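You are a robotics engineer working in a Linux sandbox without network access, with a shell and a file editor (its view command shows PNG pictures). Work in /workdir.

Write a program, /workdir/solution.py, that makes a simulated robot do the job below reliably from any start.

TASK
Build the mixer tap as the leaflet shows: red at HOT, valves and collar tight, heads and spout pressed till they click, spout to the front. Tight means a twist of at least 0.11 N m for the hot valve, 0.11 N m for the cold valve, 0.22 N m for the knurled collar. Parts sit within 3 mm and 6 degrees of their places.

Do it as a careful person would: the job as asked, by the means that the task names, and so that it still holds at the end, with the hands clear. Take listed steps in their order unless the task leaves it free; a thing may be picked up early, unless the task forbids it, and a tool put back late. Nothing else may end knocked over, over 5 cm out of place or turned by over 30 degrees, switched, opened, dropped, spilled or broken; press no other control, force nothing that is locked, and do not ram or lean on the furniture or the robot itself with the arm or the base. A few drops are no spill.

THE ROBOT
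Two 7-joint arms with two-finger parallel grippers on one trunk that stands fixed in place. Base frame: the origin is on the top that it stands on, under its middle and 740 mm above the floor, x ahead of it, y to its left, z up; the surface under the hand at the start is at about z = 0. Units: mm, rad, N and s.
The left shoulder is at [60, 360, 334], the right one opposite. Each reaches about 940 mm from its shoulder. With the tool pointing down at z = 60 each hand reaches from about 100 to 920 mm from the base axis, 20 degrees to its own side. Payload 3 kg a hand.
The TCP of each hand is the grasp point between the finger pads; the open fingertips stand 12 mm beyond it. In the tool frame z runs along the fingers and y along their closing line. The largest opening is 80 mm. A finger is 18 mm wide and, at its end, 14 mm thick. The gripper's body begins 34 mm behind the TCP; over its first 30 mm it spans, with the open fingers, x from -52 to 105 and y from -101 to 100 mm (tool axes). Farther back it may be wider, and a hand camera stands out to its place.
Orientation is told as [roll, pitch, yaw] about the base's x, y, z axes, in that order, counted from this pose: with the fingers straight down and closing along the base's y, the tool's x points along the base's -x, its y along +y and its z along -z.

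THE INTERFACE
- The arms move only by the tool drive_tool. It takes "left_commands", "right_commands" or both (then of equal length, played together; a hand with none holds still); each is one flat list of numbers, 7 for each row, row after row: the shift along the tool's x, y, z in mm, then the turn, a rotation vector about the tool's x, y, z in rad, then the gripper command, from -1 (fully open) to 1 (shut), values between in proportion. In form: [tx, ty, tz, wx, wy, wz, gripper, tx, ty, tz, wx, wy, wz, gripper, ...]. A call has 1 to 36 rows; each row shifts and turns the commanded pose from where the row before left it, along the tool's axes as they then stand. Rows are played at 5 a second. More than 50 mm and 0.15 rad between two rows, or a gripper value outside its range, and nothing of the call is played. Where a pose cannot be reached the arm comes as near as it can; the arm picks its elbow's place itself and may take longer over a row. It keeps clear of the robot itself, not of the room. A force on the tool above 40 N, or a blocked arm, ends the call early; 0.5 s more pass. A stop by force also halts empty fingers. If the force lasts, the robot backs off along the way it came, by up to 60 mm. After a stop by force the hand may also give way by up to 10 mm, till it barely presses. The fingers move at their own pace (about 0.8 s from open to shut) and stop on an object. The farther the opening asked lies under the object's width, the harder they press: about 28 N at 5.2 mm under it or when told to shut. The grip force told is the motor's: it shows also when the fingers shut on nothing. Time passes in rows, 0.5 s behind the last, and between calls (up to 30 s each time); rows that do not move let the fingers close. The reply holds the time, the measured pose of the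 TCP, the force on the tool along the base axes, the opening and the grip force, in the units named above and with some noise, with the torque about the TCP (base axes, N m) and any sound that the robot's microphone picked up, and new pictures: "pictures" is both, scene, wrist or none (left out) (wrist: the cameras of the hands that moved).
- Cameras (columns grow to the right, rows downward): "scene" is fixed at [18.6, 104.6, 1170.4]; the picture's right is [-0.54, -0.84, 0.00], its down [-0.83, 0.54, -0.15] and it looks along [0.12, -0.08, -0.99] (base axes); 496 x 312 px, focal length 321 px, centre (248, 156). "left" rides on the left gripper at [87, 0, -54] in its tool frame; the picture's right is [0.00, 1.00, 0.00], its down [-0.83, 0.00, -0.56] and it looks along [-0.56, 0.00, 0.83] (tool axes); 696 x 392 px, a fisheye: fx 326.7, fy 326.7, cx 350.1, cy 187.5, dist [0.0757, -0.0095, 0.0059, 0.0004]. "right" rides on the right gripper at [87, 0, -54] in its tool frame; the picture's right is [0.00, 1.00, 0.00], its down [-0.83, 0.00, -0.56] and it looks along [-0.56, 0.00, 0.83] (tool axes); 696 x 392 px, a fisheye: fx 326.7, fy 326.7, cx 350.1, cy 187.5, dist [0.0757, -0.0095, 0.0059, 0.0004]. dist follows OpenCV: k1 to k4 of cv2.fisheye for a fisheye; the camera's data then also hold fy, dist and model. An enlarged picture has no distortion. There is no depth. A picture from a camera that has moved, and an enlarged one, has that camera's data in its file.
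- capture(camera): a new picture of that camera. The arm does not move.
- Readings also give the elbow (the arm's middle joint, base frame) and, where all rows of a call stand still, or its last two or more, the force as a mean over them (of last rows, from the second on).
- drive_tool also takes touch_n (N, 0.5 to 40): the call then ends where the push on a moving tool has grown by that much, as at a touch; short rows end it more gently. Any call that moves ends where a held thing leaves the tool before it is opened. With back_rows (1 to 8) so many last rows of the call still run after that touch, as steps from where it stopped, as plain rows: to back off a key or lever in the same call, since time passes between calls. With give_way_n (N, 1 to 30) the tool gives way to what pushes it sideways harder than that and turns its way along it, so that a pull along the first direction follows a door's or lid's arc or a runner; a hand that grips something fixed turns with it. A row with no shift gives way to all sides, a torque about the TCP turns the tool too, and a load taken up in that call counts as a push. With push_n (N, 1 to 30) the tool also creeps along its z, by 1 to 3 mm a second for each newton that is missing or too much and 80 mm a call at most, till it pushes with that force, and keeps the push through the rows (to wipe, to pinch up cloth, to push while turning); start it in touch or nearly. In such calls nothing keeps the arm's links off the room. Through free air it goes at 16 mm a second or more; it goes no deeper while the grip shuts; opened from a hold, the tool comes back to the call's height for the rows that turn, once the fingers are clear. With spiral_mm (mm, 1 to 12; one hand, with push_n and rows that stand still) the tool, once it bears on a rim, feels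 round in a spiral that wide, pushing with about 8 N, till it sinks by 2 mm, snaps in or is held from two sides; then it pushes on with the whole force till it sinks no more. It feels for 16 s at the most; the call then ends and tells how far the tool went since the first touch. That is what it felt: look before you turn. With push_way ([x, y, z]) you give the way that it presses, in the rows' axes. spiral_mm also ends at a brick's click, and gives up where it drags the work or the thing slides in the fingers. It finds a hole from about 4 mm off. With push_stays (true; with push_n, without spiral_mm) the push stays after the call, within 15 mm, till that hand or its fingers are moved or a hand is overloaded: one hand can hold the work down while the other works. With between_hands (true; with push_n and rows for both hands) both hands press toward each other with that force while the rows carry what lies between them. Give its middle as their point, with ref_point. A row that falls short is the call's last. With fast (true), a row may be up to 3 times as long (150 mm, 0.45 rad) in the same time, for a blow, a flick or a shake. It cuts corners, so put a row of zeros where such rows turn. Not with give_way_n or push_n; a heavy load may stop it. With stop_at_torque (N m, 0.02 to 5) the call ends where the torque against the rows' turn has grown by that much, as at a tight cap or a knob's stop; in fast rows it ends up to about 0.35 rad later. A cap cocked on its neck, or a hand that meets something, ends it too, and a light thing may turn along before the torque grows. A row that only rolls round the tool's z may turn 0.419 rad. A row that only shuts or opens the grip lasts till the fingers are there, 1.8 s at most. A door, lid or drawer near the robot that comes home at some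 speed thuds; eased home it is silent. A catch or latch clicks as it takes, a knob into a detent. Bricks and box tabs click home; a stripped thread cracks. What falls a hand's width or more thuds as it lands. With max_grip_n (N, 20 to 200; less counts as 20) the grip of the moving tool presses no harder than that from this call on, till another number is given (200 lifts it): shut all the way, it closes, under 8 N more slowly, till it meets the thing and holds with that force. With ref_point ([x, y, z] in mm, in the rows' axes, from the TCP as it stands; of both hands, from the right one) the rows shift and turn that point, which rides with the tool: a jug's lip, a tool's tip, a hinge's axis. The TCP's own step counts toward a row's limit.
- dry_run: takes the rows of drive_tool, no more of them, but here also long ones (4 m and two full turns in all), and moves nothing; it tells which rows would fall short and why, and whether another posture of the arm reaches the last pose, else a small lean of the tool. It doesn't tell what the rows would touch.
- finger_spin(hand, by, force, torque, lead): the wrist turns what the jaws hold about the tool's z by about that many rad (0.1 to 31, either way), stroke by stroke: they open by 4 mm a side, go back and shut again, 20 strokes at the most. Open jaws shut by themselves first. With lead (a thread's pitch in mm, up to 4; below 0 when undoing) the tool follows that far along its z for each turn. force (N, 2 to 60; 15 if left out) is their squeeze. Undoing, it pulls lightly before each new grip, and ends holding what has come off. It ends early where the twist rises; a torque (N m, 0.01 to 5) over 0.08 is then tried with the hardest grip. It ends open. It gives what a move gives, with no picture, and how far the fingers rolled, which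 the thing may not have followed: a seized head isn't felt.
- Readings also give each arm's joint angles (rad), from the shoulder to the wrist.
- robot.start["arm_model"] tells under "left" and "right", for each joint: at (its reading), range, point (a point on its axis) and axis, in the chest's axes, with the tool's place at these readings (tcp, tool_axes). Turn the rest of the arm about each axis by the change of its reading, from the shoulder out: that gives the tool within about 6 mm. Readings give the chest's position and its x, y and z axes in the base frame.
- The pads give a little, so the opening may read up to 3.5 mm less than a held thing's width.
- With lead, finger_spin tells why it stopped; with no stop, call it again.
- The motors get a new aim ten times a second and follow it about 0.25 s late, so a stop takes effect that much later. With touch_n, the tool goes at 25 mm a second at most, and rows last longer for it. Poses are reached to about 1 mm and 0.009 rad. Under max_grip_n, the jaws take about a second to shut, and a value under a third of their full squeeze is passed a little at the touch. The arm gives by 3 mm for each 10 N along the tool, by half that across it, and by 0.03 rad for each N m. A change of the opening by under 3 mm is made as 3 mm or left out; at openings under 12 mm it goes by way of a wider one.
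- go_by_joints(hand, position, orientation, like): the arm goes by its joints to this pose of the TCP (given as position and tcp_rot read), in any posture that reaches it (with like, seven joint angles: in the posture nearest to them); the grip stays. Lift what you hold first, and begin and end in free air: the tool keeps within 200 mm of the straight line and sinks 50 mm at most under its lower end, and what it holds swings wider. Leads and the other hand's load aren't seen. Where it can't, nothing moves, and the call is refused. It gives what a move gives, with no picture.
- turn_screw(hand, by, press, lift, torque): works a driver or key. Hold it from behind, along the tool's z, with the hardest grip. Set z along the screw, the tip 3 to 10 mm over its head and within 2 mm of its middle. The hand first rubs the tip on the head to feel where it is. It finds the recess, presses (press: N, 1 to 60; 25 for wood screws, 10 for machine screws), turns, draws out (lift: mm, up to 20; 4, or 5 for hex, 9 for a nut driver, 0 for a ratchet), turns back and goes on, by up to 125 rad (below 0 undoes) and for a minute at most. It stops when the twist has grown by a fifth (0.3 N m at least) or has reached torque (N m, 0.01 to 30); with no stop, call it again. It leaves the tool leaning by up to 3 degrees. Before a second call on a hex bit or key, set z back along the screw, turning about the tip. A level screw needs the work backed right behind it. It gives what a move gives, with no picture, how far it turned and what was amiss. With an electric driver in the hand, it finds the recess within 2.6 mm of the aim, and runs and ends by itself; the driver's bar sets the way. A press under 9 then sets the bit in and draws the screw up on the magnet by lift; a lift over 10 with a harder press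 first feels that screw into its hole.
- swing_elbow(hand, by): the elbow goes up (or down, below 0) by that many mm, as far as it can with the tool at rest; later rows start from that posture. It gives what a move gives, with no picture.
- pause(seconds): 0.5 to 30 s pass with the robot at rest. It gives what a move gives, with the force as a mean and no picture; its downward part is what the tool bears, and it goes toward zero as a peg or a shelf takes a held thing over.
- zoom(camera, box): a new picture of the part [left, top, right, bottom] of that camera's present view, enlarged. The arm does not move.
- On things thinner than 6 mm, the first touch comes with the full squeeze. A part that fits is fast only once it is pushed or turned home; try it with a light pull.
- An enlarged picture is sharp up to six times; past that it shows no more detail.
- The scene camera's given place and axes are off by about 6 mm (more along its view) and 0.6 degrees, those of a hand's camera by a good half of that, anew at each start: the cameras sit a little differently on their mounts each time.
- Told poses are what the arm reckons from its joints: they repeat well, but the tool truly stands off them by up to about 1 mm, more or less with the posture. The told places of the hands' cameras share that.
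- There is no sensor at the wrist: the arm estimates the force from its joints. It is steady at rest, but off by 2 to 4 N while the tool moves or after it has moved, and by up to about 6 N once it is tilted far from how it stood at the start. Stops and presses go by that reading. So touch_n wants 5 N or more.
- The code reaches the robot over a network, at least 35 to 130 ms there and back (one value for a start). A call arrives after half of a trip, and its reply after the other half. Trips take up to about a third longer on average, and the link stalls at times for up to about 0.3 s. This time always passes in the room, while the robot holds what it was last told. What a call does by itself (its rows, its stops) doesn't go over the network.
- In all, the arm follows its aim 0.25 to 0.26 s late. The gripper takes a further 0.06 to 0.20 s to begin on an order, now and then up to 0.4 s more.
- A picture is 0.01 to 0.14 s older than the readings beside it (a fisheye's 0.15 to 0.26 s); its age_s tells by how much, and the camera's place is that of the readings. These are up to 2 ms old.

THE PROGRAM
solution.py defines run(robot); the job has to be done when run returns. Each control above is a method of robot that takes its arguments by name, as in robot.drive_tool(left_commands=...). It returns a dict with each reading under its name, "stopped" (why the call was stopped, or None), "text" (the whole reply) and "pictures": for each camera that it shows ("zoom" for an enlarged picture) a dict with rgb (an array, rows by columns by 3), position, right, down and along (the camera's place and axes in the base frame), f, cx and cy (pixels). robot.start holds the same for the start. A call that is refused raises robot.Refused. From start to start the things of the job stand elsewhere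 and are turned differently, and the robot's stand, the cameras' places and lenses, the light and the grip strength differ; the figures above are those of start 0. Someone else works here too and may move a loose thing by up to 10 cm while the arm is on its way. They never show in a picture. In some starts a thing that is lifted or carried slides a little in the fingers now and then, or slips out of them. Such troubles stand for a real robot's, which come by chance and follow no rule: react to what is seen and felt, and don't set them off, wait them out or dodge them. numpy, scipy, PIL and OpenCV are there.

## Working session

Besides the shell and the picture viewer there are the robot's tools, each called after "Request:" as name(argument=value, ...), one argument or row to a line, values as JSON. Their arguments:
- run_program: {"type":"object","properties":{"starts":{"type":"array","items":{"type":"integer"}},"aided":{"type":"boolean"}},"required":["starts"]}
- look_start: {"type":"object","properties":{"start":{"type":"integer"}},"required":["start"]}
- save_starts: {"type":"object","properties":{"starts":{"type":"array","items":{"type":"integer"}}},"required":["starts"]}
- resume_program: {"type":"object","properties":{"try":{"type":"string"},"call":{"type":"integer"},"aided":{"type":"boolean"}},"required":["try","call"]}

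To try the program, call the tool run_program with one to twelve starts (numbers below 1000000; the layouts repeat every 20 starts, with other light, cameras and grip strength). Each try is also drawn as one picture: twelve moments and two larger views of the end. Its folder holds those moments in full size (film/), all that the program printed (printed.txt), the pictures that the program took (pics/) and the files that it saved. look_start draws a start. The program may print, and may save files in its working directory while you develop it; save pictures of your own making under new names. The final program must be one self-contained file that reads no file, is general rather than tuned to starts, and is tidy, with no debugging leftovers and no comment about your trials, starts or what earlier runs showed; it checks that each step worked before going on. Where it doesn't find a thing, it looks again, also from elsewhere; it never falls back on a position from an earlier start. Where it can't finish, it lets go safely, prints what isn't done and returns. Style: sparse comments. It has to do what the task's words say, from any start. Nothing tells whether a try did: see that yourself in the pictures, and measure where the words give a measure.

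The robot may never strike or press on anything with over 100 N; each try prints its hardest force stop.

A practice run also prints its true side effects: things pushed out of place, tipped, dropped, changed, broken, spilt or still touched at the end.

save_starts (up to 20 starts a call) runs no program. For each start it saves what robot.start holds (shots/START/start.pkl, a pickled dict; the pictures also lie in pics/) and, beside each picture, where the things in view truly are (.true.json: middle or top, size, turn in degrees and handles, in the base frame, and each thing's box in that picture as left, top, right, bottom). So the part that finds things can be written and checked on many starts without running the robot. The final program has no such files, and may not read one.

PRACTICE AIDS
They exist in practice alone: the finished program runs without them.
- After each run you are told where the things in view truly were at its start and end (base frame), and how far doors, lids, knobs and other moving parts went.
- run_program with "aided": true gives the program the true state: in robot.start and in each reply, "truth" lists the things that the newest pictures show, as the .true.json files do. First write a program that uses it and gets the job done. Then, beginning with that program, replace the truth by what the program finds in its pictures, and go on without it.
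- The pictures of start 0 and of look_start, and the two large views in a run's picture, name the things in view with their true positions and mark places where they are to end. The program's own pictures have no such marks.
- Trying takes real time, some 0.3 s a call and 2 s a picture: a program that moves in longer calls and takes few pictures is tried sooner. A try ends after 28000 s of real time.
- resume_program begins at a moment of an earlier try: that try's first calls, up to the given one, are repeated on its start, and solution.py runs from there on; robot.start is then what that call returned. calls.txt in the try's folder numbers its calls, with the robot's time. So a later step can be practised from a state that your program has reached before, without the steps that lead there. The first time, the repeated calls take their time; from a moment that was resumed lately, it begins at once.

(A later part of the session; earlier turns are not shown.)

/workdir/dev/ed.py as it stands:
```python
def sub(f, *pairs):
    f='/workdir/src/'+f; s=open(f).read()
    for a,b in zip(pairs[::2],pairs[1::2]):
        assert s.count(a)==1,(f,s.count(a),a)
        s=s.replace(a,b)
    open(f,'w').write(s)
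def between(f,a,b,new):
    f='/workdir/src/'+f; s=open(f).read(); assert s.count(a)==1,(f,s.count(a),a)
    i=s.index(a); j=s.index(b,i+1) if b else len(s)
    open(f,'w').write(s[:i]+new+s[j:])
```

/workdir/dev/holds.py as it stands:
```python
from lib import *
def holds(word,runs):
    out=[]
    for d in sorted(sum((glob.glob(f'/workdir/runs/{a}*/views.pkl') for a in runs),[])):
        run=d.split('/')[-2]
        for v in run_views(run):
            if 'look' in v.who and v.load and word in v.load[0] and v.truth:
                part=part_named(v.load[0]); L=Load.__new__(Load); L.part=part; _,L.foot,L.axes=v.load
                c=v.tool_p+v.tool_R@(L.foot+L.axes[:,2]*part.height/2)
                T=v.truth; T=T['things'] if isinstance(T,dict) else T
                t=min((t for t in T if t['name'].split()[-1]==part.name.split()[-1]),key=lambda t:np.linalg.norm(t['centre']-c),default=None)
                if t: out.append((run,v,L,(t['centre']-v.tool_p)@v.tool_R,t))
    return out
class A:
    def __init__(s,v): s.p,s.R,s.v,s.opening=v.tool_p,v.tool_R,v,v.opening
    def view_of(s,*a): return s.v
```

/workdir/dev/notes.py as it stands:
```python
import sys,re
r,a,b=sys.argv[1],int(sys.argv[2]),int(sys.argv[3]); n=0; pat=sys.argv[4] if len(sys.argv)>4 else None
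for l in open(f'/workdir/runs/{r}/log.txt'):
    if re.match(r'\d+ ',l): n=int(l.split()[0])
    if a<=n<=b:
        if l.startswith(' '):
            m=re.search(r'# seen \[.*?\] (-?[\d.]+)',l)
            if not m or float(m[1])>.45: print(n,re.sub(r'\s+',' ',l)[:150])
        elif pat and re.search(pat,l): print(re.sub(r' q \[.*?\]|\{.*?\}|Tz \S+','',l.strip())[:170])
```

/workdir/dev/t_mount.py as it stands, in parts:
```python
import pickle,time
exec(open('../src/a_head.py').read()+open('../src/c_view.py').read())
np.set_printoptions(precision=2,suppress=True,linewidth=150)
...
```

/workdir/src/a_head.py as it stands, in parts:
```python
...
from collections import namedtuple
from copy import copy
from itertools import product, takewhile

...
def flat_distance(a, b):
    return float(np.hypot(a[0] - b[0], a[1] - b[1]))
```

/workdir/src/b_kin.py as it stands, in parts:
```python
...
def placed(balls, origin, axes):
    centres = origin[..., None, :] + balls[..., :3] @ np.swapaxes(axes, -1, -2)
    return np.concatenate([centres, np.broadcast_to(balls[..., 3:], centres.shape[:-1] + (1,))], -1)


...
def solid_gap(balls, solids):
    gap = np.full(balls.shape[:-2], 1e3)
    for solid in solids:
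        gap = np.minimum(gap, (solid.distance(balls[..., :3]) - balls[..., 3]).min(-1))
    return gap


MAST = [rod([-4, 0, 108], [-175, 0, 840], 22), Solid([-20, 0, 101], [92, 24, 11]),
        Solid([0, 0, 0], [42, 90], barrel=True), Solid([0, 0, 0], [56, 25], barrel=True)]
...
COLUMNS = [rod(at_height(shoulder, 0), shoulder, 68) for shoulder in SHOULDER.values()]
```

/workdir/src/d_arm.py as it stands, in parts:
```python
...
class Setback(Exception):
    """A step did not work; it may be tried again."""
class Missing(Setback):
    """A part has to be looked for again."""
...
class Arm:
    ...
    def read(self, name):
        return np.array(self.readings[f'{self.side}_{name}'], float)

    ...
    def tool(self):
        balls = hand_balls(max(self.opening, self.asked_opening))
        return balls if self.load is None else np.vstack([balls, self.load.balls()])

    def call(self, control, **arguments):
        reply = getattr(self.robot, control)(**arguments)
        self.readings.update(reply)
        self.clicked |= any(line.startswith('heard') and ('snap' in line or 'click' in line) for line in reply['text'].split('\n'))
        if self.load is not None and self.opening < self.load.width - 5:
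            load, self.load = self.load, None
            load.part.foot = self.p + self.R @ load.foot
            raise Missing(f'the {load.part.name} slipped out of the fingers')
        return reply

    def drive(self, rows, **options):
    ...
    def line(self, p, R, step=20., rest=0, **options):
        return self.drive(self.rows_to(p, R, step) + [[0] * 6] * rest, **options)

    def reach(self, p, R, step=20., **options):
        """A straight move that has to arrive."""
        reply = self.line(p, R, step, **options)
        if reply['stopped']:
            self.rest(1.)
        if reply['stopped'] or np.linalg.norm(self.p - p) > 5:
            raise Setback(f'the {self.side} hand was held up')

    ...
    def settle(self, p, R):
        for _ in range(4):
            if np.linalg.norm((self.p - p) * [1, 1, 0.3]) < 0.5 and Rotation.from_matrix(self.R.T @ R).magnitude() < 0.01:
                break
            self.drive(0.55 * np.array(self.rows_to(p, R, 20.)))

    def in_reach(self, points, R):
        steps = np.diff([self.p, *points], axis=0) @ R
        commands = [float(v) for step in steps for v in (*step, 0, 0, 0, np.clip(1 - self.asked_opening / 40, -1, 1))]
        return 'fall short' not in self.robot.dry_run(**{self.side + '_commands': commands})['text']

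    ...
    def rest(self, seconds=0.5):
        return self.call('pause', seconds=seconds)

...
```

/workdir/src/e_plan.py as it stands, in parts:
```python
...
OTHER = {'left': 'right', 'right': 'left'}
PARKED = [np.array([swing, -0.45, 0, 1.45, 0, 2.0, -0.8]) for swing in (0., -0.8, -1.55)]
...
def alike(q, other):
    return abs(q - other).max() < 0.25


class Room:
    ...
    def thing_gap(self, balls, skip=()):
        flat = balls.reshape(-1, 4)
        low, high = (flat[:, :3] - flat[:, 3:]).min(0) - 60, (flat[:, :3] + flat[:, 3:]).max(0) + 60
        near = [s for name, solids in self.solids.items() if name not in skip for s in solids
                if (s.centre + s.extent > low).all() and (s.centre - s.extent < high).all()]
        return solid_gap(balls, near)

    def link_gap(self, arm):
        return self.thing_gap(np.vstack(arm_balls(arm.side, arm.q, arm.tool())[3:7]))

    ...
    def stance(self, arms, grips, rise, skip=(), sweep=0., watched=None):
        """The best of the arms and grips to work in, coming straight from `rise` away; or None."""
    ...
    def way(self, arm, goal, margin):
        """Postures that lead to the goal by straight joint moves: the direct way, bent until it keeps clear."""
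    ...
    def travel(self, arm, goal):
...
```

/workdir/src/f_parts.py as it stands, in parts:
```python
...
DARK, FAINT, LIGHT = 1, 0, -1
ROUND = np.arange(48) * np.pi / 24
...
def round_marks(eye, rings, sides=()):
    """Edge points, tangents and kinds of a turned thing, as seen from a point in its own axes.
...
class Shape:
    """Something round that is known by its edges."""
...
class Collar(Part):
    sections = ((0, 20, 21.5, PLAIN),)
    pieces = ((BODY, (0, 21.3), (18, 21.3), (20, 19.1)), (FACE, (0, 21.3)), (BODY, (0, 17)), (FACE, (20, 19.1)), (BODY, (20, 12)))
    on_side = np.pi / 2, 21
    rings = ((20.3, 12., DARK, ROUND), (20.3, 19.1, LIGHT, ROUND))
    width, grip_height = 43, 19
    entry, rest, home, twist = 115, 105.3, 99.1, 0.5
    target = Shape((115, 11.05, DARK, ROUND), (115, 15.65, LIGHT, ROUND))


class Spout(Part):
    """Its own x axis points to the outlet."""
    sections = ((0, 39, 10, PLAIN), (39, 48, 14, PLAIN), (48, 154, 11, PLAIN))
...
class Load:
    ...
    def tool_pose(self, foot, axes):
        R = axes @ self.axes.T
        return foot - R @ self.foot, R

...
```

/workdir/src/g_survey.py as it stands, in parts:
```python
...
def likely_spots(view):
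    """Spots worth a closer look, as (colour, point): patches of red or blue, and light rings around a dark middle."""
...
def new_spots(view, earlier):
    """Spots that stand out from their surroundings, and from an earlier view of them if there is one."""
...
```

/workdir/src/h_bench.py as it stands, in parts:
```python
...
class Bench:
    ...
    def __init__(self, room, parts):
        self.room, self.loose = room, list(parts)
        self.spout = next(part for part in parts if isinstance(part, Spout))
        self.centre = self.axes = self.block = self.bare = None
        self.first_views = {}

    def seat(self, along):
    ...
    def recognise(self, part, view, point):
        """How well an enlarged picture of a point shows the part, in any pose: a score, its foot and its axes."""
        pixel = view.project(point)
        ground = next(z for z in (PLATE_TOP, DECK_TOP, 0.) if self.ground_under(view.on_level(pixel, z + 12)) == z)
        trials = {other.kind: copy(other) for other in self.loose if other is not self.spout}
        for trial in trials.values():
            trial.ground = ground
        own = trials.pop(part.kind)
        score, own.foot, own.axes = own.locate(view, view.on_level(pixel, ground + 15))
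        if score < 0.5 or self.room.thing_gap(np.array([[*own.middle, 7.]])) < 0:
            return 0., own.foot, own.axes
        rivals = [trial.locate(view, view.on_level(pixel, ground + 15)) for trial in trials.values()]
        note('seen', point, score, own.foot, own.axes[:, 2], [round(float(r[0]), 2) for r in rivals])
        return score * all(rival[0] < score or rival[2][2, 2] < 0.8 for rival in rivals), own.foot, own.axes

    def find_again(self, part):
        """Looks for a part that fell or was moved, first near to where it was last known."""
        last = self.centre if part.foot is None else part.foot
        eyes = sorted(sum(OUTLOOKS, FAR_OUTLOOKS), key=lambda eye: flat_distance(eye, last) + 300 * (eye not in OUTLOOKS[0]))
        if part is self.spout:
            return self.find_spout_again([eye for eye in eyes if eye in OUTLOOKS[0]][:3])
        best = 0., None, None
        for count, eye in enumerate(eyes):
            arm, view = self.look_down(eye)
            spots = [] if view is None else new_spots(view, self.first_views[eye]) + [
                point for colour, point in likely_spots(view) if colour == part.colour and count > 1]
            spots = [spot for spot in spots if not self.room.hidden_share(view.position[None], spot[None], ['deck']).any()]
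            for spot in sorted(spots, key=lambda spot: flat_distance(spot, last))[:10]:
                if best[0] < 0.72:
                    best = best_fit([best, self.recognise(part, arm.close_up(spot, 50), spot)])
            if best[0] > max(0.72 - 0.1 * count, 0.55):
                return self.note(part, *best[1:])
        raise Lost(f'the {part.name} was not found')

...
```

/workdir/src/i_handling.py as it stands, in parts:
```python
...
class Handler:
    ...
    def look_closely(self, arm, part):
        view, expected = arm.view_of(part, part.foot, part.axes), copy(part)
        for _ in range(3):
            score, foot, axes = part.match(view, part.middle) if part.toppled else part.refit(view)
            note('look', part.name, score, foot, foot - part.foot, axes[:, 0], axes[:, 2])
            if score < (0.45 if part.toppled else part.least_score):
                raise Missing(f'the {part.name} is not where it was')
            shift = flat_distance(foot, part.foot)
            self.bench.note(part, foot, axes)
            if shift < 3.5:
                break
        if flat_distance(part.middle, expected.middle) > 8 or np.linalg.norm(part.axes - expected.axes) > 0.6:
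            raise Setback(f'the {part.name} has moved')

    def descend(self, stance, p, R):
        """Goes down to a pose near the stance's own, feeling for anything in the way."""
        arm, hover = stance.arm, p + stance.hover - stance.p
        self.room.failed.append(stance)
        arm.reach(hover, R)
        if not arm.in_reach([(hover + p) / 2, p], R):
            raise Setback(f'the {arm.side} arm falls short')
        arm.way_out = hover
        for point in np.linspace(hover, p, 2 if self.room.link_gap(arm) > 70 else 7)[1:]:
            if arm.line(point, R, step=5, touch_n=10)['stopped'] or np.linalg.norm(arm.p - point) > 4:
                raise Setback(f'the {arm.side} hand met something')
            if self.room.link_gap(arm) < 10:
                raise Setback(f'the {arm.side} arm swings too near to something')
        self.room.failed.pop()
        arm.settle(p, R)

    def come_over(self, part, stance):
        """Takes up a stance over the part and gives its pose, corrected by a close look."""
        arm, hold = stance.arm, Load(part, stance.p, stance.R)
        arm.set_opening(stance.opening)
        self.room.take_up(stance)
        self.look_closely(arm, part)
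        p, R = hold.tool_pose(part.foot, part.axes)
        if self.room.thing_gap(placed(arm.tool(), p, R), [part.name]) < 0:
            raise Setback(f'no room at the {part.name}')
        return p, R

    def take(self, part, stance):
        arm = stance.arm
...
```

```bash
cd /workdir && cat src/e_plan.py && cat dev/wrap.py && cat dev/t_look.py
```

```text
# ---------------------------------------------------------------- planning

OTHER = {'left': 'right', 'right': 'left'}
PARKED = [np.array([swing, -0.45, 0, 1.45, 0, 2.0, -0.8]) for swing in (0., -0.8, -1.55)]
SWING = np.array([1, 1, 1, 1, 0.7, 0.7, 0.4])
Grips = namedtuple('Grips', 'p R opening penalty')
Stance = namedtuple('Stance', 'merit arm p R opening hover posture parking')


def alike(q, other):
    return abs(q - other).max() < 0.25


class Room:
    """What stands on the bench, and collision-free ways around it."""

    def __init__(self, arms):
        self.arms = arms
        self.solids = {'unseen': [Solid([600, 0, 0], [450, 1000, 280])]}
        self.set_walls(np.array([225., 200., 0.]))
        self.random = np.random.default_rng(0)
        self.failed = []

    def set_walls(self, tap):
        """The back wall, its shelf and the side wall, which stand fixed around the tap."""
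        self.solids['walls'] = [Solid(at_height(tap, 0) + centre, half) for centre, half in (
            ([745, 0, 500], [200, 2000, 1500]), ([520, 0, 1240], [200, 2000, 500]), ([0, -1090, 500], [2000, 200, 1500]))]

    def thing_gap(self, balls, skip=()):
        flat = balls.reshape(-1, 4)
        low, high = (flat[:, :3] - flat[:, 3:]).min(0) - 60, (flat[:, :3] + flat[:, 3:]).max(0) + 60
        near = [s for name, solids in self.solids.items() if name not in skip for s in solids
                if (s.centre + s.extent > low).all() and (s.centre - s.extent < high).all()]
        return solid_gap(balls, near)

    def link_gap(self, arm):
        return self.thing_gap(np.vstack(arm_balls(arm.side, arm.q, arm.tool())[3:7]))

    def gaps(self, side, q, tool, skip=(), others=None):
        """Free room of postures: toward the things, and toward the robot for each posture of the other arm."""
        balls = arm_balls(side, q, tool)
        outer, moving = np.concatenate(balls[3:7], -2), np.concatenate(balls[1:], -2)
        things = np.minimum(self.thing_gap(balls[7], skip), self.thing_gap(outer) - 15)
        things = np.minimum(things, (outer[..., 2] - outer[..., 3]).min(-1) - 15)
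        own = np.minimum.reduce([solid_gap(moving, MAST), solid_gap(np.concatenate(balls[5:], -2), PLINTHS),
                                 ball_gap(np.concatenate(balls[5:], -2), np.concatenate(balls[:2], -2)),
                                 ball_gap(np.concatenate(balls[6:], -2), balls[2]),
                                 ball_gap(balls[7], balls[5][..., :5, :]) + 8]) - 2
        other = self.arms[OTHER[side]]
        between = [0.7 * (ball_gap(moving, np.vstack(arm_balls(other.side, o, other.tool()))) - 26)
                   for o in ([other.q] if others is None else others)]
        return things, np.minimum(own, between)

    def chain(self, side, points, R, tool, skip=(), roll_room=0.):
        """The best run of neighbouring postures through points: (merit, postures, parking of the other arm)."""
        sets = [postures(side, p, R) for p in points]
        if not all(len(s) for s in sets):
            return None
        run = [sets[0]]
        for s in sets[1:]:
            run.append(s[((run[-1][:, None] - s) ** 2).sum(-1).argmin(1)])
        run = np.stack(run, 1)
        lengths = np.linalg.norm(np.diff(points, axis=0), axis=1)
        swerve = (abs(np.diff(run, axis=1)).max(-1) / (0.15 + lengths / 110)).max(-1, initial=0)
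        margin = joint_margin(run).min(1)
        roll = np.minimum(run[..., 6] - JOINT_RANGE[6, 0], JOINT_RANGE[6, 1] - run[..., 6]).min(1)
        elbow = forward(side, run[:, 0])[0][3][:, 2]
        merit = (1.5 * np.sqrt(np.minimum(margin / 0.3, 1)) - 1.5 - np.maximum(swerve - 0.4, 0)
                 - np.maximum(480 - elbow, 0) / 400 - 0.12 * abs(run[:, 0, [2, 4]]).sum(1) - 0.05 * abs(run[:, 0, 6] + 0.8))
        order = [i for i in np.argsort(-merit) if swerve[i] < 1 and margin[i] > 0.03 and roll[i] > roll_room][:24]
        if not order:
            return None
        other = self.arms[OTHER[side]]
        parkings = [other.q] if self.arms[side].load else [
            q for q in PARKED if self.thing_gap(np.vstack(arm_balls(other.side, q, other.tool())[3:])) > 20]
        things, robot = self.gaps(side, run[order], tool, skip, parkings)
        robot = np.minimum(robot.min(-1), 25)
        things, free = things.min(-1), robot.max(0)
        merit = np.where((things > 1) & (free > 0.5), merit[order] + 0.6 * np.log(np.maximum(free, 0.5) / 25), -np.inf)
        i = merit.argmax()
        if merit[i] == -np.inf:
            return None
        return merit[i], run[order[i]], parkings[np.argmax(robot[:, i] * [1 if alike(q, other.q) else 0.7 for q in parkings])]

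    def hand_room(self, hands, skip):
        """Free room of hands: toward the things, and toward the robot's fixed parts."""
        lowest = (hands[..., 2] - hands[..., 3]).min(-1)
        return np.minimum(self.thing_gap(hands, skip), np.where(lowest > 0.5, np.inf, lowest)), solid_gap(hands, MAST + PLINTHS + COLUMNS) - 2

    def roomiest(self, family, skip):
        """A spread of grips from family(dice), each bettered step by step toward more room for the hand."""
        dice = self.random.random((30, 120, 5))
        dice[..., 0] = np.linspace(0, 1, 120)
        for spread in (0.2, 0.15, 0.1, 0.06, 0.03, 0):
            grips = family(dice.reshape(-1, 5))
            room = np.array(self.hand_room(placed(hand_balls(grips.opening), grips.p, grips.R), skip))
            merits = (0.55 * np.log(np.clip(room, 2, [[12], [25]])) + np.minimum(room - 2, 0)).sum(0) - grips.penalty
            best = dice[merits.reshape(30, 120).argmax(0), np.arange(120)]
            dice = np.clip(best + spread * self.random.normal(0, [0.15, 1, 1, 1, 1], dice.shape), 0, 1)
            dice[0] = best
        return family(best)

    def stance(self, arms, grips, rise, skip=(), sweep=0., watched=None):
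        """The best of the arms and grips to work in, coming straight from `rise` away; or None."""
        tools, hovers = hand_balls(grips.opening), grips.p + rise
        hands = np.concatenate([placed(tools, grips.p + share * rise, grips.R) for share in (0, 0.15, 0.4, 0.7, 1)]
                               + [placed(tools, grips.p, grips.R @ turn(2, sweep * k / 4)) for k in range(-4, 5) if sweep], -2)
        things, robot = self.hand_room(hands, skip)
        order = np.flatnonzero((things > 1.5) & (robot > 0.5))
        merits = 0.5 * np.log(np.minimum(things[order] / 12, 1)) - grips.penalty[order]
        if watched is not None and len(order):
            merits -= 2 * self.hidden_share((hovers + grips.R @ MOUNT)[order], watched, skip)
        hopes = merits + 0.6 * np.log(np.minimum(robot[order] / 25, 1))
        best = None
        for hope, merit, i in sorted(zip(hopes, merits, order), reverse=True)[:150]:
            for arm in arms:
                doubt = sum(failed.arm is arm and np.linalg.norm(failed.p - grips.p[i]) < 15
                            and np.linalg.norm(failed.R - grips.R[i]) < 0.3 for failed in self.failed)
                found = (best is None or hope - doubt > best.merit + 0.1) and self.chain(
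                    arm.side, [hovers[i], grips.p[i]], grips.R[i], tools[i], skip, sweep)
                if found and (best is None or merit - doubt + found[0] > best.merit):
                    best = Stance(merit - doubt + found[0], arm, *(v[i] for v in grips[:3]), hovers[i], found[1][0], found[2])
        return best

    def hidden_share(self, eyes, points, skip):
        lines = points[:, None] + (eyes[:, None] - points)[:, :, None] * np.linspace(0, 1, 30)[:, None] ** 2
        return (self.thing_gap(np.concatenate([lines, 0 * lines[..., :1]], -1), skip) < 0).mean(1)

    def take_up(self, stance):
        other = self.arms[OTHER[stance.arm.side]]
        self.failed.append(stance)
        if not alike(other.q, stance.parking):
            if not any(alike(stance.arm.q, q) for q in PARKED) and any(alike(other.q, q) for q in PARKED):
                self.travel(stance.arm, PARKED[0])
            self.travel(other, stance.parking)
        self.travel(stance.arm, stance.posture)
        self.failed.pop()

    def way(self, arm, goal, margin):
        """Postures that lead to the goal by straight joint moves: the direct way, bent until it keeps clear."""
        tool, ends = arm.tool(), np.array([arm.q, goal])
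        _, _, end_points, end_axes = forward(arm.side, ends)

        def free(q):
            things, robot = self.gaps(arm.side, q, tool)
            _, _, p, R = forward(arm.side, q)
            hand = placed(tool, p, R)
            return np.stack([things, (hand[..., 2] - hand[..., 3]).min(-1), 2 * robot[0], 200 * joint_margin(q), poise(p, R)], -1)

        def poise(p, R):
            """A load is carried level, low and without detours."""
            if arm.load is None:
                return np.full(p.shape[:-1], 100.)
            tilt = np.linalg.norm(R[..., None, 2, :] - end_axes[:, 2], axis=-1).sum(-1) - np.linalg.norm(end_axes[0, 2] - end_axes[1, 2])
            detour = np.linalg.norm(p[..., None, :] - end_points, axis=-1).sum(-1) - np.linalg.norm(end_points[0] - end_points[1])
            return 70 / (1 + 1.3 * tilt + detour / 120)

        def lack(q, share=1.):
            away = abs(q[..., None, :] - ends).max(-1)[..., None]
            wanted = np.minimum(margin, (at_ends + 60 * away).min(-2))
            return np.maximum(np.minimum(wanted, share * wanted) - free(q), 0)

        def clear(a, b, share):
            return not lack(np.linspace(a, b, int(np.linalg.norm((b - a) * SWING) / 0.03) + 2), share).any()

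        def corners(x):
            return np.vstack([ends[0], x.reshape(-1, 7), ends[1]])

        def cost(x):
            return np.r_[lack(blend @ corners(x)).ravel(), strides @ corners(x).ravel()]

        def slopes(x):
            nudged = lack((blend @ corners(x))[:, None] + 1e-3 * np.eye(8, 7, -1))
            rise = np.einsum('njk,nc->nkcj', (nudged[:, 1:] - nudged[:, :1]) / 1e-3, blend)
            return np.vstack([rise.reshape(-1, 42), strides])[:, 7:-7]

        at_ends = free(ends) - 2
        if clear(*ends, 0.8):
            return [goal]
        blend = np.maximum(1 - abs(np.linspace(0, 5, 41)[1:-1, None] - np.arange(6)), 0)
        strides = 12 * np.kron(np.diff(np.eye(6), axis=0), np.diag(SWING))
        direct, arch = np.linspace(*ends, 6)[1:-1], np.array([[0.7], [1], [1], [0.7]])
        for attempt in range(12):
            guess = direct + arch * (attempt % 3 + 1) / 3 * (PARKED[0] - direct) * [attempt % 2, 1, 1, 1, 1, 1, 0]
            guess += arch * self.random.normal(0, 0.05 * attempt, 7)
            path = list(corners(least_squares(cost, guess.ravel(), slopes, ftol=0.01, max_nfev=40).x))
            if all(clear(a, b, 0.5) for a, b in zip(path, path[1:])):
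                for i in range(4, 0, -1):
                    if clear(path[i - 1], path[i + 1], 0.8):
                        del path[i]
                return path[1:]
        return None

    def travel(self, arm, goal):
        for margin, hop in ((40, 1.1), (25, 0.6), (55, 0.4), (14, 0.3)):
            try:
                for q in self.way(arm, goal, margin) or []:
                    for step in np.linspace(arm.q, q, int((abs(q - arm.q) * SWING).max() / hop) + 2)[1:]:
                        arm.jump(step)
            except arm.robot.Refused:
                continue
            _, _, p, R = forward(arm.side, goal)
            if np.linalg.norm(arm.p - p) < 8 and np.linalg.norm(arm.R - R) < 0.1:
                return
        raise Setback(f'no free way for the {arm.side} arm')

    def park(self, arm):
        if not any(alike(arm.q, q) for q in PARKED):
            self.travel(arm, PARKED[0])


import pickle as _pk, sys as _sys, time as _time, os as _os
np.set_printoptions(precision=2, suppress=True, linewidth=170)
_log = open('log.txt', 'w'); _views = []
def note(*a):
    print('   #', *[round(float(x), 2) if isinstance(x, (float, np.floating)) else x for x in a], file=_log, flush=True)
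_print = print
def print(*a, **k):
    _print(*a, **k)
    if 'file' not in k: _print('   >>', *a, file=_log, flush=True)
class _Spy:
    def __init__(s, robot): s.robot = robot; s.start = robot.start; s.Refused = robot.Refused; s.n = 0; s.truth = None
    def __getattr__(s, name):
        def call(**kw):
            side = kw.get('hand') or kw.get('camera') or ('left' if 'left_commands' in kw else 'right' if 'right_commands' in kw else None)
            f = _sys._getframe(1); who = []
            while f and f.f_code.co_name != 'run':
                if f.f_code.co_name not in ('call', 'drive', 'enlarged', '_saving_fit', 'persist', 'fit', 'build'): who.append(f.f_code.co_name)
                f = f.f_back
            args = {k: (len(v) // 7 if k.endswith('commands') else np.round(v, 2).tolist()) for k, v in kw.items() if k not in ('hand', 'camera', 'position', 'orientation', 'box', 'like', 'pictures')}
            head = f"{s.n + 1} {'<'.join(who[:3])} {name[:5]} {(side or ' ')[0]} {args if name in ('finger_spin',) or len(args) > 1 else ''}"
            try: r = getattr(s.robot, name)(**kw)
            except s.robot.Refused as e:
                _print(head, "REFUSED", e, np.round(kw.get('like', 0), 2), file=_log, flush=True); raise
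            s.n += 1
            if r.get('truth') and r['pictures']: s.truth = r['truth']
            extra = [x[:400] for x in r['text'].split('\n') if not x.startswith(('left_', 'right_', 'chest', 'time_s', 'left joints', 'right joints', 'head pan', 'stops so far', 'taken')) and 'times; it has' not in x]
            if name == 'pause' and not extra: return r
            if side and side + '_position' in r:
                g = lambda k: r[side + '_' + k]
                _print(head, r['time_s'], g('position'), g('tcp_rot'), 'F', g('contact_force'), 'Tz', g('torque')[2], 'w', g('grip_width'), 'q', np.round(g('joint angles'), 2), *extra, file=_log, flush=True)
            else: _print(head, *extra, file=_log, flush=True)
            return r
        return call
def _thing(robot, part, near):
    t = robot.truth; t = t['things'] if isinstance(t, dict) else t
    t = [x for x in t or [] if x['name'].split()[-1] == part.name.split()[-1]]
    return min(t, key=lambda x: np.linalg.norm(np.array(x['centre']) - near)) if t else None
def truly(arm):
    load = arm.load; c = arm.p + arm.R @ (load.foot + load.axes @ ([61, 0, 112] if isinstance(load.part, Spout) else load.part.height / 2 * UP)); x = _thing(arm.robot, load.part, c)
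    return '' if x is None else f"TRUE off {((x['centre'] - c) @ arm.R).round(1)} tilt {x['tilt']} vs {np.degrees(np.arccos(min(1, (arm.R @ load.axes)[2, 2]))):.0f}"
def done(builder, part):
    arm = min(builder.arms, key=lambda a: a.p[2]); arm.view_of(part, part.foot, part.axes); x = _thing(arm.robot, part, part.middle)
    note('DONE', part.name, part.foot, x and (x['centre'], x['yaw'], x['tilt'], x['foot_top_z']))
_fit = Builder.fit
def _saving_fit(self, part):
    b = self.bench
    if not any(a.load for a in self.arms):
        _pk.dump(dict(parts={p.name: (p.foot, p.axes) for p in sum(self.stages, [])}, mounts={a.side: (a.mount, a.mount_axes) for a in self.arms}, bench=(b.centre, b.axes, b.block), bare=b.bare[::20, ::20],
                  solids={k: [(s.centre, s.half, s.axes, s.radius, s.barrel) for s in v] for k, v in self.room.solids.items()}, loose=[p.name for p in b.loose], undone=[part.name] + [p.name for p in self.undone if p is not part]), open(f'state_{self.robot.n}.pkl', 'wb'))
    return _fit(self, part)
Builder.fit = _saving_fit
_run = run
def run(robot):
    spy = _Spy(robot); camera = Arm.camera; _os.makedirs('views', exist_ok=True)
    def saving(self, picture):
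        v = camera(self, picture)
        if picture is not self.lens:
            _views.append(dict(v.__dict__, rgb=cv2.imencode('.jpg', picture['rgb'][..., ::-1], [1, 96, cv2.IMWRITE_JPEG_SAMPLING_FACTOR, cv2.IMWRITE_JPEG_SAMPLING_FACTOR_444])[1], call=spy.n, side=self.side, tool_p=self.p, tool_R=self.R, load=self.load and (self.load.part.name, self.load.foot.copy(), self.load.axes.copy()), opening=self.opening, truth=spy.truth,
                               who=[_sys._getframe(i).f_code.co_name for i in (2, 3, 4)], qs={k: self.readings[k + '_joint angles'] for k in OTHER}))
        return v
    Arm.camera = saving
    try: _run(spy)
    finally:
        _pk.dump(_views, open('views.pkl', 'wb')); note('cpu', _time.process_time())
from lib import *
if not os.path.exists('../data/looks.pkl') or 'c' in sys.argv:
    out=[]
    for f in sorted(glob.glob('../runs/*/views.pkl')):
        for d in pickle.load(open(f,'rb')):
            if 'look_closely' in d.get('who',[]) and d.get('truth') and d['size'][0]==d['size'][1] and f>'../runs/025':
                v=LazyView(dict(d)); T=v.truth; T=T['things'] if isinstance(T,dict) else T
                t=min(T,key=lambda t:np.linalg.norm(v.project(np.array(t['centre'],float))-v.size/2))
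                if t['tilt']<5 and np.linalg.norm(v.project(np.array(t['centre'],float))-v.size/2)<60: out.append(dict(d,truth=t,run=f.split('/')[2]))
    pickle.dump(out,open('../data/looks.pkl','wb'))
rng=np.random.default_rng(0); ims=[]; exec(os.environ.get("X",""))
for word in sys.argv[1].split(','):
    res=[];bad=[]
    for d in pickle.load(open('../data/looks.pkl','rb')):
        t=d['truth']
        if t['name'].split()[-1]!=word: continue
        v=LazyView(d); part=part_named(t['name']); f0=at_height(t['centre'],t['foot_top_z'][0]); part.foot=f0+2*heading(rng.uniform(0,7))
        both=lambda:(part.refit(v),part.trace(v,part.shifted,np.zeros(3),[3,3,.1],7,()))
        A=both(); res.append((A[0][0],A[1][0],flat_distance(A[0][1],f0),flat_distance(A[1][1],f0),v,part,A[0]))
        for k in range(3):
            part.foot=f0+rng.uniform(10,40)*heading(rng.uniform(0,7)); bad.append([s*(flat_distance(f,f0)>3) for s,f,a in both()])
    res.sort(key=lambda r:r[0]); print(word,len(res),'false',np.sort(bad,0)[-4:].T.ravel())
    for r in res[:6]: print('  ',np.array(r[:4]),r[4].run,r[4].call); ims.append(marked(r[4],r[5],*r[6][1:]))
mont(ims,'/workdir/tmp/a.png',6,250)
```

```bash
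cd /workdir/dev && cat t_ident.py && cat t_hold.py && grep -n "MAST\b\|COLUMNS\|PLINTHS" ../src/b_kin.py | head; cat ../src/g_survey.py | sed -n 1,200p | grep -n "^def " 
```

```text
from lib import *
import time
P={'hot valve':Valve('hv',0,'red'),'cold valve':Valve('cv',0,'blue'),'hot tap head':Head('hh',0,'red'),'cold tap head':Head('ch',0,'blue'),'valve shroud':Shroud('s',0),'spout bush':Bush('b',0),'knurled collar':Collar('c',0)}
Z=[z for i in range(20) for z in survey_data(i)[1]]
rng=np.random.default_rng(0)
for n,p in P.items():
    S=[];E=[];O=[];t=time.time()
    for v in Z:
        if v.thing['name']!=n: continue
        c=np.array(v.thing['centre']); top=v.thing['foot_top_z'][1]
        px=v.project(at_height(c+rng.normal(0,1.5,3),min(top,42) if v.thing['tilt']<45 else 14))
        s,p.foot,p.axes=p.identify(v,px); S.append(s); E.append(p.middle-c)
        O.append(max(o.identify(v,px)[0] for o in P.values() if o is not p and o.colour==p.colour))
    S=np.array(S);E=np.array(E)
    print(n,'score',np.sort(S)[:5],np.median(S).round(2),'other',np.sort(O)[-3:],'err',np.sort(np.linalg.norm(E[S>0.6],axis=1))[-3:],E[S>0.6].std(0),round((time.time()-t)/len(S),2))
from holds import *
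ims=[]; E=[]; S=[]
for run,v,L,c,t in holds(sys.argv[1],sys.argv[2:]):
    s,f,a=L.look(A(v)); h=L.part.height/2; e=f+a[:,2]*h-c; S.append(s)
    tilt=np.degrees(np.arccos(np.clip((v.tool_R@a)[2,2],-1,1)))
    if s>.35: E.append([*e,tilt-t['tilt']])
    if s<.55 or np.linalg.norm(e)>1.8 or abs(tilt-t['tilt'])>4 or np.linalg.norm(L.foot+L.axes[:,2]*h-c)>4:
        print(run,v.call,round(float(s),2),'fit err',e.round(1),'nominal err',(L.foot+L.axes[:,2]*h-c).round(1),'tilt',round(tilt),t['tilt'])
        ims.append(marked(v,L.part,v.tool_p+v.tool_R@f,v.tool_R@a))
print(sys.argv[1],len(S),'median',np.median(S).round(2),'err',np.mean(E,0),np.std(E,0))
if ims: mont(ims[:12],'/workdir/tmp/a.png',6,280)
118:MAST = [rod([-4, 0, 108], [-175, 0, 840], 22), Solid([-20, 0, 101], [92, 24, 11]),
120:PLINTHS = [Solid(at_height(shoulder, 0), [101, 150], barrel=True) for shoulder in SHOULDER.values()]
121:COLUMNS = [rod(at_height(shoulder, 0), shoulder, 68) for shoulder in SHOULDER.values()]
10:def without_hand(view):
17:def from_above(view, image, z):
23:def greyness(view):
29:def agreed(views, layer, z, rank=0):
35:def best_place(layers, angles, allowed=True):
53:def find_tap(views):
66:def find_leaflet(views, tap):
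73:def find_holder(views, half, top, allowed):
83:def find_outlet(views, stem):
93:def peaks(image, least, count):
98:def likely_spots(view):
115:def contrast(image):
120:def new_spots(view, earlier):
130:def new_metal(view, earlier):
139:def find_fallen(spout, views, earlier):
```

```bash
cd /workdir/dev && grep -n "rings = ((20.3" ../src/f_parts.py; python t_ident.py 2>&1 | tail -3 && python - <<'E'
from ed import *
sub('f_parts.py',"rings = ((20.3, 12., DARK, ROUND), (20.3, 19.1, LIGHT, ROUND))","rings = ((19, 11.1, DARK, ROUND), (20.1, 12.3, FAINT, ROUND), (20.3, 19.1, LIGHT, ROUND))")
E
python t_ident.py 2>&1 | tail -3
```

```text
327:    rings = ((20.3, 12., DARK, ROUND), (20.3, 19.1, LIGHT, ROUND))
valve shroud score [0.96 0.96 0.98 0.98 0.98] 1.0 other [0.38 0.38 0.38] err [2.98 3.13 3.14] [0.74 0.94 0.  ] 0.06
spout bush score [0.53 0.68 0.71 0.76 0.77] 0.91 other [0.25 0.29 0.48] err [2.32 2.33 2.95] [0.84 0.99 0.  ] 0.07
knurled collar score [0.66 0.66 0.69 0.71 0.71] 0.88 other [0.4  0.45 0.48] err [2.16 2.83 3.48] [0.58 1.05 0.  ] 0.06
valve shroud score [0.96 0.96 0.98 0.98 0.98] 1.0 other [0.38 0.38 0.41] err [2.98 3.13 3.14] [0.74 0.94 0.  ] 0.06
spout bush score [0.53 0.68 0.71 0.76 0.77] 0.91 other [0.51 0.51 0.52] err [2.32 2.33 2.95] [0.84 0.99 0.  ] 0.06
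knurled collar score [0.46 0.46 0.46 0.57 0.59] 0.7 other [0.4  0.45 0.48] err [1.81 2.75 3.46] [0.56 1.   0.  ] 0.06
```

```bash
cd /workdir/dev && python - <<'E'
from ed import *
sub('f_parts.py',"""    rings = ((19, 11.1, DARK, ROUND), (20.1, 12.3, FAINT, ROUND), (20.3, 19.1, LIGHT, ROUND))
""","""    rings = ((20.3, 12., DARK, ROUND), (20.3, 19.1, LIGHT, ROUND))
    close_rings = ((19, 11.1, DARK, ROUND), (20.1, 12.3, FAINT, ROUND), (20.3, 19.1, LIGHT, ROUND))
""","""    target = Shape((115, 11.05, DARK, ROUND), (115, 15.65, LIGHT, ROUND))
""","""    target = Shape((115, 11.05, DARK, ROUND), (115, 15.65, LIGHT, ROUND))

    def marks(self, eye):
        return round_marks(eye, self.close_rings if np.linalg.norm(eye) < 250 else self.rings)
""")
E
python t_look.py collar; python t_hold.py collar 025 031 036; python t_ident.py | tail -1; sed -n 90,162p ../src/g_survey.py
```

```text
collar 32 false [0.05 0.05 0.09 0.19 0.32 0.33 0.34 0.4 ]
   [0.5  0.55 1.3  1.3 ] 036_start17 611
   [0.51 0.51 1.37 1.38] 036_start17 595
   [0.53 0.54 1.32 1.33] 036_start17 615
   [0.53 0.56 1.34 1.34] 036_start17 591
   [0.55 0.55 1.32 1.31] 036_start17 619
   [0.56 0.55 1.31 1.3 ] 036_start17 607
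collar 25 median 0.8 err [-0.39 -0.02  0.22  0.26] [0.43 0.45 0.43 0.25]
knurled collar score [0.66 0.66 0.69 0.71 0.71] 0.88 other [0.4  0.45 0.48] err [2.16 2.83 3.48] [0.58 1.05 0.  ] 0.06
    return float(np.angle(weights @ np.exp(1j * angles)))


def peaks(image, least, count):
    cells = np.argwhere((image > least) & (image >= cv2.dilate(image, np.ones((17, 17)))))
    return [tuple(cell) for cell in sorted(cells, key=lambda cell: -image[tuple(cell)])[:count]]


def likely_spots(view):
    """Spots worth a closer look, as (colour, point): patches of red or blue, and light rings around a dark middle."""
    wood = blur(np.float32(from_above(view, greyness(view), 25) < 0.45), 14) > 0.33
    allowed = wood & (abs(GRID[..., 1] - view.position[1]) < 260) & (GRID[..., 0] < 620)
    spots = []
    for colour in ('red', 'blue'):
        patch = blur(np.nan_to_num(from_above(view, np.clip(3 * view.tint(colour) - 0.9, 0, 1), 25)), 5)
        spots += [(colour, GRID[cell] + 25 * UP) for cell in peaks(patch * allowed, 0.05, 5)]
    light = from_above(view, view.tint('white'), 30)
    score = 0
    for radius, sigma in ((10.5, 1.2), (14, 2.)):
        ring = np.sort([cv2.warpAffine(light, np.column_stack([np.eye(2), radius / CELL * heading(a)[:2]]), light.shape[::-1])
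                        for a in ROUND[::4]], 0)[3]
        score = np.maximum(score, np.nan_to_num(ring - blur(light, sigma)))
    return spots + [(None, GRID[cell] + 30 * UP) for cell in peaks(score * allowed, 0.25, 10)]


def contrast(image):
    image = np.nan_to_num(image - np.nanmedian(image, (0, 1)))
    return blur(np.minimum(np.linalg.norm(blur(image, 1.2) - blur(image, 12), axis=2), 0.3), 7)


def new_spots(view, earlier):
    """Spots that stand out from their surroundings, and from an earlier view of them if there is one."""
    now = from_above(view, view.shades(), 15)
    score = contrast(now)
    if earlier is not view:
        score = np.minimum(score, contrast(now - from_above(earlier, earlier.shades(), 15)))
    allowed = np.isfinite(now[..., 0]) & (abs(GRID[..., 1] - view.position[1]) < 260)
    return [GRID[cell] + 15 * UP for cell in peaks(score * allowed, 0.06, 30)]


def new_metal(view, earlier):
    """How much each pixel shows chrome, and brass, that an earlier view from the same place did not."""
    pixels = np.stack(np.meshgrid(*map(np.arange, view.size)), -1)
    change = view.shades() - sample(earlier.shades(), earlier.project(view.on_level(pixels, 0)))
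    change = np.linalg.norm(change - np.nanmedian(change, (0, 1)), axis=2, keepdims=True)
    metal = np.dstack([2 * greyness(view) - 0.2, -2 * greyness(view) - 0.4])
    return np.nan_to_num(np.clip(np.minimum(change / 0.25, metal), 0, 1), nan=0.3)


def find_fallen(spout, views, earlier):
    """The rough pose of a spout that lies on the bench or leans on something: a score, its foot and its axes."""
    metal = [new_metal(*pair) for pair in zip(views, earlier)]
    level = np.nan_to_num(np.mean([from_above(view, image[..., 0], 20) for view, image in zip(views, metal)], 0))
    middle = spout.line().mean(0)
    line = np.vstack([np.outer(np.arange(4, 24, 2), UP), spout.line()]) - middle
    brass = np.arange(len(line)) < 10

    def misses(x, images):
        points = x[:3] + line @ rotation(-x[3:])
        seen = [map_coordinates(image, [*view.project(points).T[::-1], brass], float, 1, cval=0.3) for view, image in zip(views, images)]
        return np.r_[1 - np.ravel(seen), (points[:, 2].min() - 11) / 20]

    def refined(spot, axes):
        x = np.r_[at_height(spot, 11 - (line @ axes[2]).min()), Rotation.from_matrix(axes).as_rotvec()]
        for sigma in (6, 4, 2.5):
            x = least_squares(misses, x, x_scale=SPOUT_PLAY, max_nfev=20, args=([blur(image, sigma) for image in metal],)).x
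        return 1 - abs(misses(x, metal)).mean(), x[:3] - rotation(x[3:]) @ middle, rotation(x[3:])

    fits = []
    for side in turn(0, [np.pi / 2, -np.pi / 2]):
        _, spot, angle = best_place([(level, [(1, u, v, 8, 8) for u, v, _ in line[10::3] @ side.T])], ROUND)
        fits += [refined(spot, turn(2, angle) @ side @ turn(2, lean)) for lean in (0, 0.8, -0.8)]
    return best_fit(fits)
```

```bash
cd /workdir/dev && python - <<'E'
from ed import *
sub('d_arm.py',"""        if self.load is not None and self.opening < self.load.width - 5:
            load, self.load = self.load, None
            load.part.foot = self.p + self.R @ load.foot
            raise Missing(f'the {load.part.name} slipped out of the fingers')
        return reply
""","""        if self.load is not None and self.opening < max(self.load.width - 5, 3):
            self.check_load()
        return reply

    def check_load(self):
        \"\"\"The fingers have closed further: the part is gone, or hangs by a thinner section.\"\"\"
        load, self.load = self.load, None
        self.rest(1.)
        if self.opening < 3:
            load.part.foot = self.p + self.R @ load.foot
            raise Missing(f'the {load.part.name} slipped out of the fingers')
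        self.load, load.width = load, self.opening
""")
sub('h_bench.py',"""        self.first_views = {}
""","""        self.first_views, self.doubted = {}, []
""","""        if score < 0.5 or self.room.thing_gap(np.array([[*own.middle, 7.]])) < 0:
            return 0., own.foot, own.axes
""","""        core = np.array([[*own.middle, 7.]])
        if score < 0.5 or min(self.room.thing_gap(core), solid_gap(core, MAST + COLUMNS)) < 0:
            return 0., own.foot, own.axes
""","""        return score * all(rival[0] < score or rival[2][2, 2] < 0.8 for rival in rivals), own.foot, own.axes
""","""        doubt = 0.1 * sum(flat_distance(own.middle, spot) < 12 for spot in self.doubted)
        return score * all(rival[0] < score or rival[2][2, 2] < 0.8 for rival in rivals) - doubt, own.foot, own.axes
""","""            spots = [] if view is None else new_spots(view, self.first_views[eye]) + [
                point for colour, point in likely_spots(view) if colour == part.colour and count > 1]
""","""            spots = [] if view is None else new_spots(view, self.first_views[eye]) + [
                spot for colour, spot in likely_spots(view) if colour == part.colour and (count > 1 or flat_distance(spot, last) < 30)]
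""")
sub('i_handling.py',"""            if score < (0.45 if part.toppled else part.least_score):
""","""            if score < (0.45 if part.toppled else part.least_score):
                self.bench.doubted.append(part.middle)
""","""        self.room.take_up(stance)
        self.look_closely(arm, part)
        p, R = hold.tool_pose(part.foot, part.axes)
        if self.room.thing_gap(placed(arm.tool(), p, R), [part.name]) < 0:
            raise Setback(f'no room at the {part.name}')
        return p, R
""","""        self.room.take_up(stance)
        with self.room.trying(stance):
            self.look_closely(arm, part)
            p, R = hold.tool_pose(part.foot, part.axes)
            if self.room.thing_gap(placed(arm.tool(), p, R), [part.name]) < 0:
                raise Setback(f'no room at the {part.name}')
        return p, R
""")
between('i_handling.py',"        self.room.failed.append(stance)\n        arm.reach(hover, R)","        arm.settle(p, R)","""        with self.room.trying(stance):
            arm.reach(hover, R)
            if not arm.in_reach([(hover + p) / 2, p], R):
                raise Setback(f'the {arm.side} arm falls short')
            arm.way_out = hover
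            for point in np.linspace(hover, p, 2 if self.room.link_gap(arm) > 70 else 7)[1:]:
                if arm.line(point, R, step=5, touch_n=10)['stopped'] or np.linalg.norm(arm.p - point) > 4:
                    raise Setback(f'the {arm.side} hand met something')
                if self.room.link_gap(arm) < 10:
                    raise Setback(f'the {arm.side} arm swings too near to something')
""")
between('e_plan.py',"    def take_up(self, stance):","    def way(self",'''    @contextmanager
    def trying(self, stance):
        """A stance in which something goes wrong stays on the list of those to shun."""
        self.failed.append(stance)
        yield
        self.failed.pop()

    def take_up(self, stance):
        other = self.arms[OTHER[stance.arm.side]]
        with self.trying(stance):
            if not alike(other.q, stance.parking):
                if not any(alike(stance.arm.q, q) for q in PARKED) and any(alike(other.q, q) for q in PARKED):
                    self.travel(stance.arm, PARKED[0])
                self.travel(other, stance.parking)
            self.travel(stance.arm, stance.posture)

''')
sub('a_head.py',"from copy import copy\n","from contextlib import contextmanager\nfrom copy import copy\n")
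E
sed -n 1,20p ../src/a_head.py; sed -n 116,121p ../src/b_kin.py; cd ..; sh dev/mk.sh; python -c "import ast;ast.parse(open('solution.py').read())"; python dev/notes.py 036_start0 0 2000 'seen' | tail -5
```

```text
"""Builds the mixer tap: valves, shrouds, heads, bush, collar, spout."""
from collections import namedtuple
from contextlib import contextmanager
from copy import copy
from itertools import product, takewhile

import cv2
import numpy as np
from scipy.ndimage import map_coordinates
from scipy.optimize import least_squares
from scipy.spatial.transform import Rotation

UP = np.array([0., 0., 1.])
TOOL_DOWN = np.diag([-1., 1., -1.])


def unit(v):
    return v / (np.linalg.norm(v, axis=-1, keepdims=True) + 1e-12)




MAST = [rod([-4, 0, 108], [-175, 0, 840], 22), Solid([-20, 0, 101], [92, 24, 11]),
        Solid([0, 0, 0], [42, 90], barrel=True), Solid([0, 0, 0], [56, 25], barrel=True)]
PLINTHS = [Solid(at_height(shoulder, 0), [101, 150], barrel=True) for shoulder in SHOULDER.values()]
COLUMNS = [rod(at_height(shoulder, 0), shoulder, 68) for shoulder in SHOULDER.values()]
809  # SETBACK no hand can get at the collar 
809  # ===== collar None 
809  # SETBACK no hand can get at the collar 
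809  >> Stopped: no hand can get at the collar. Not fitted: collar, spout. 
810  # cpu 333.42 
```

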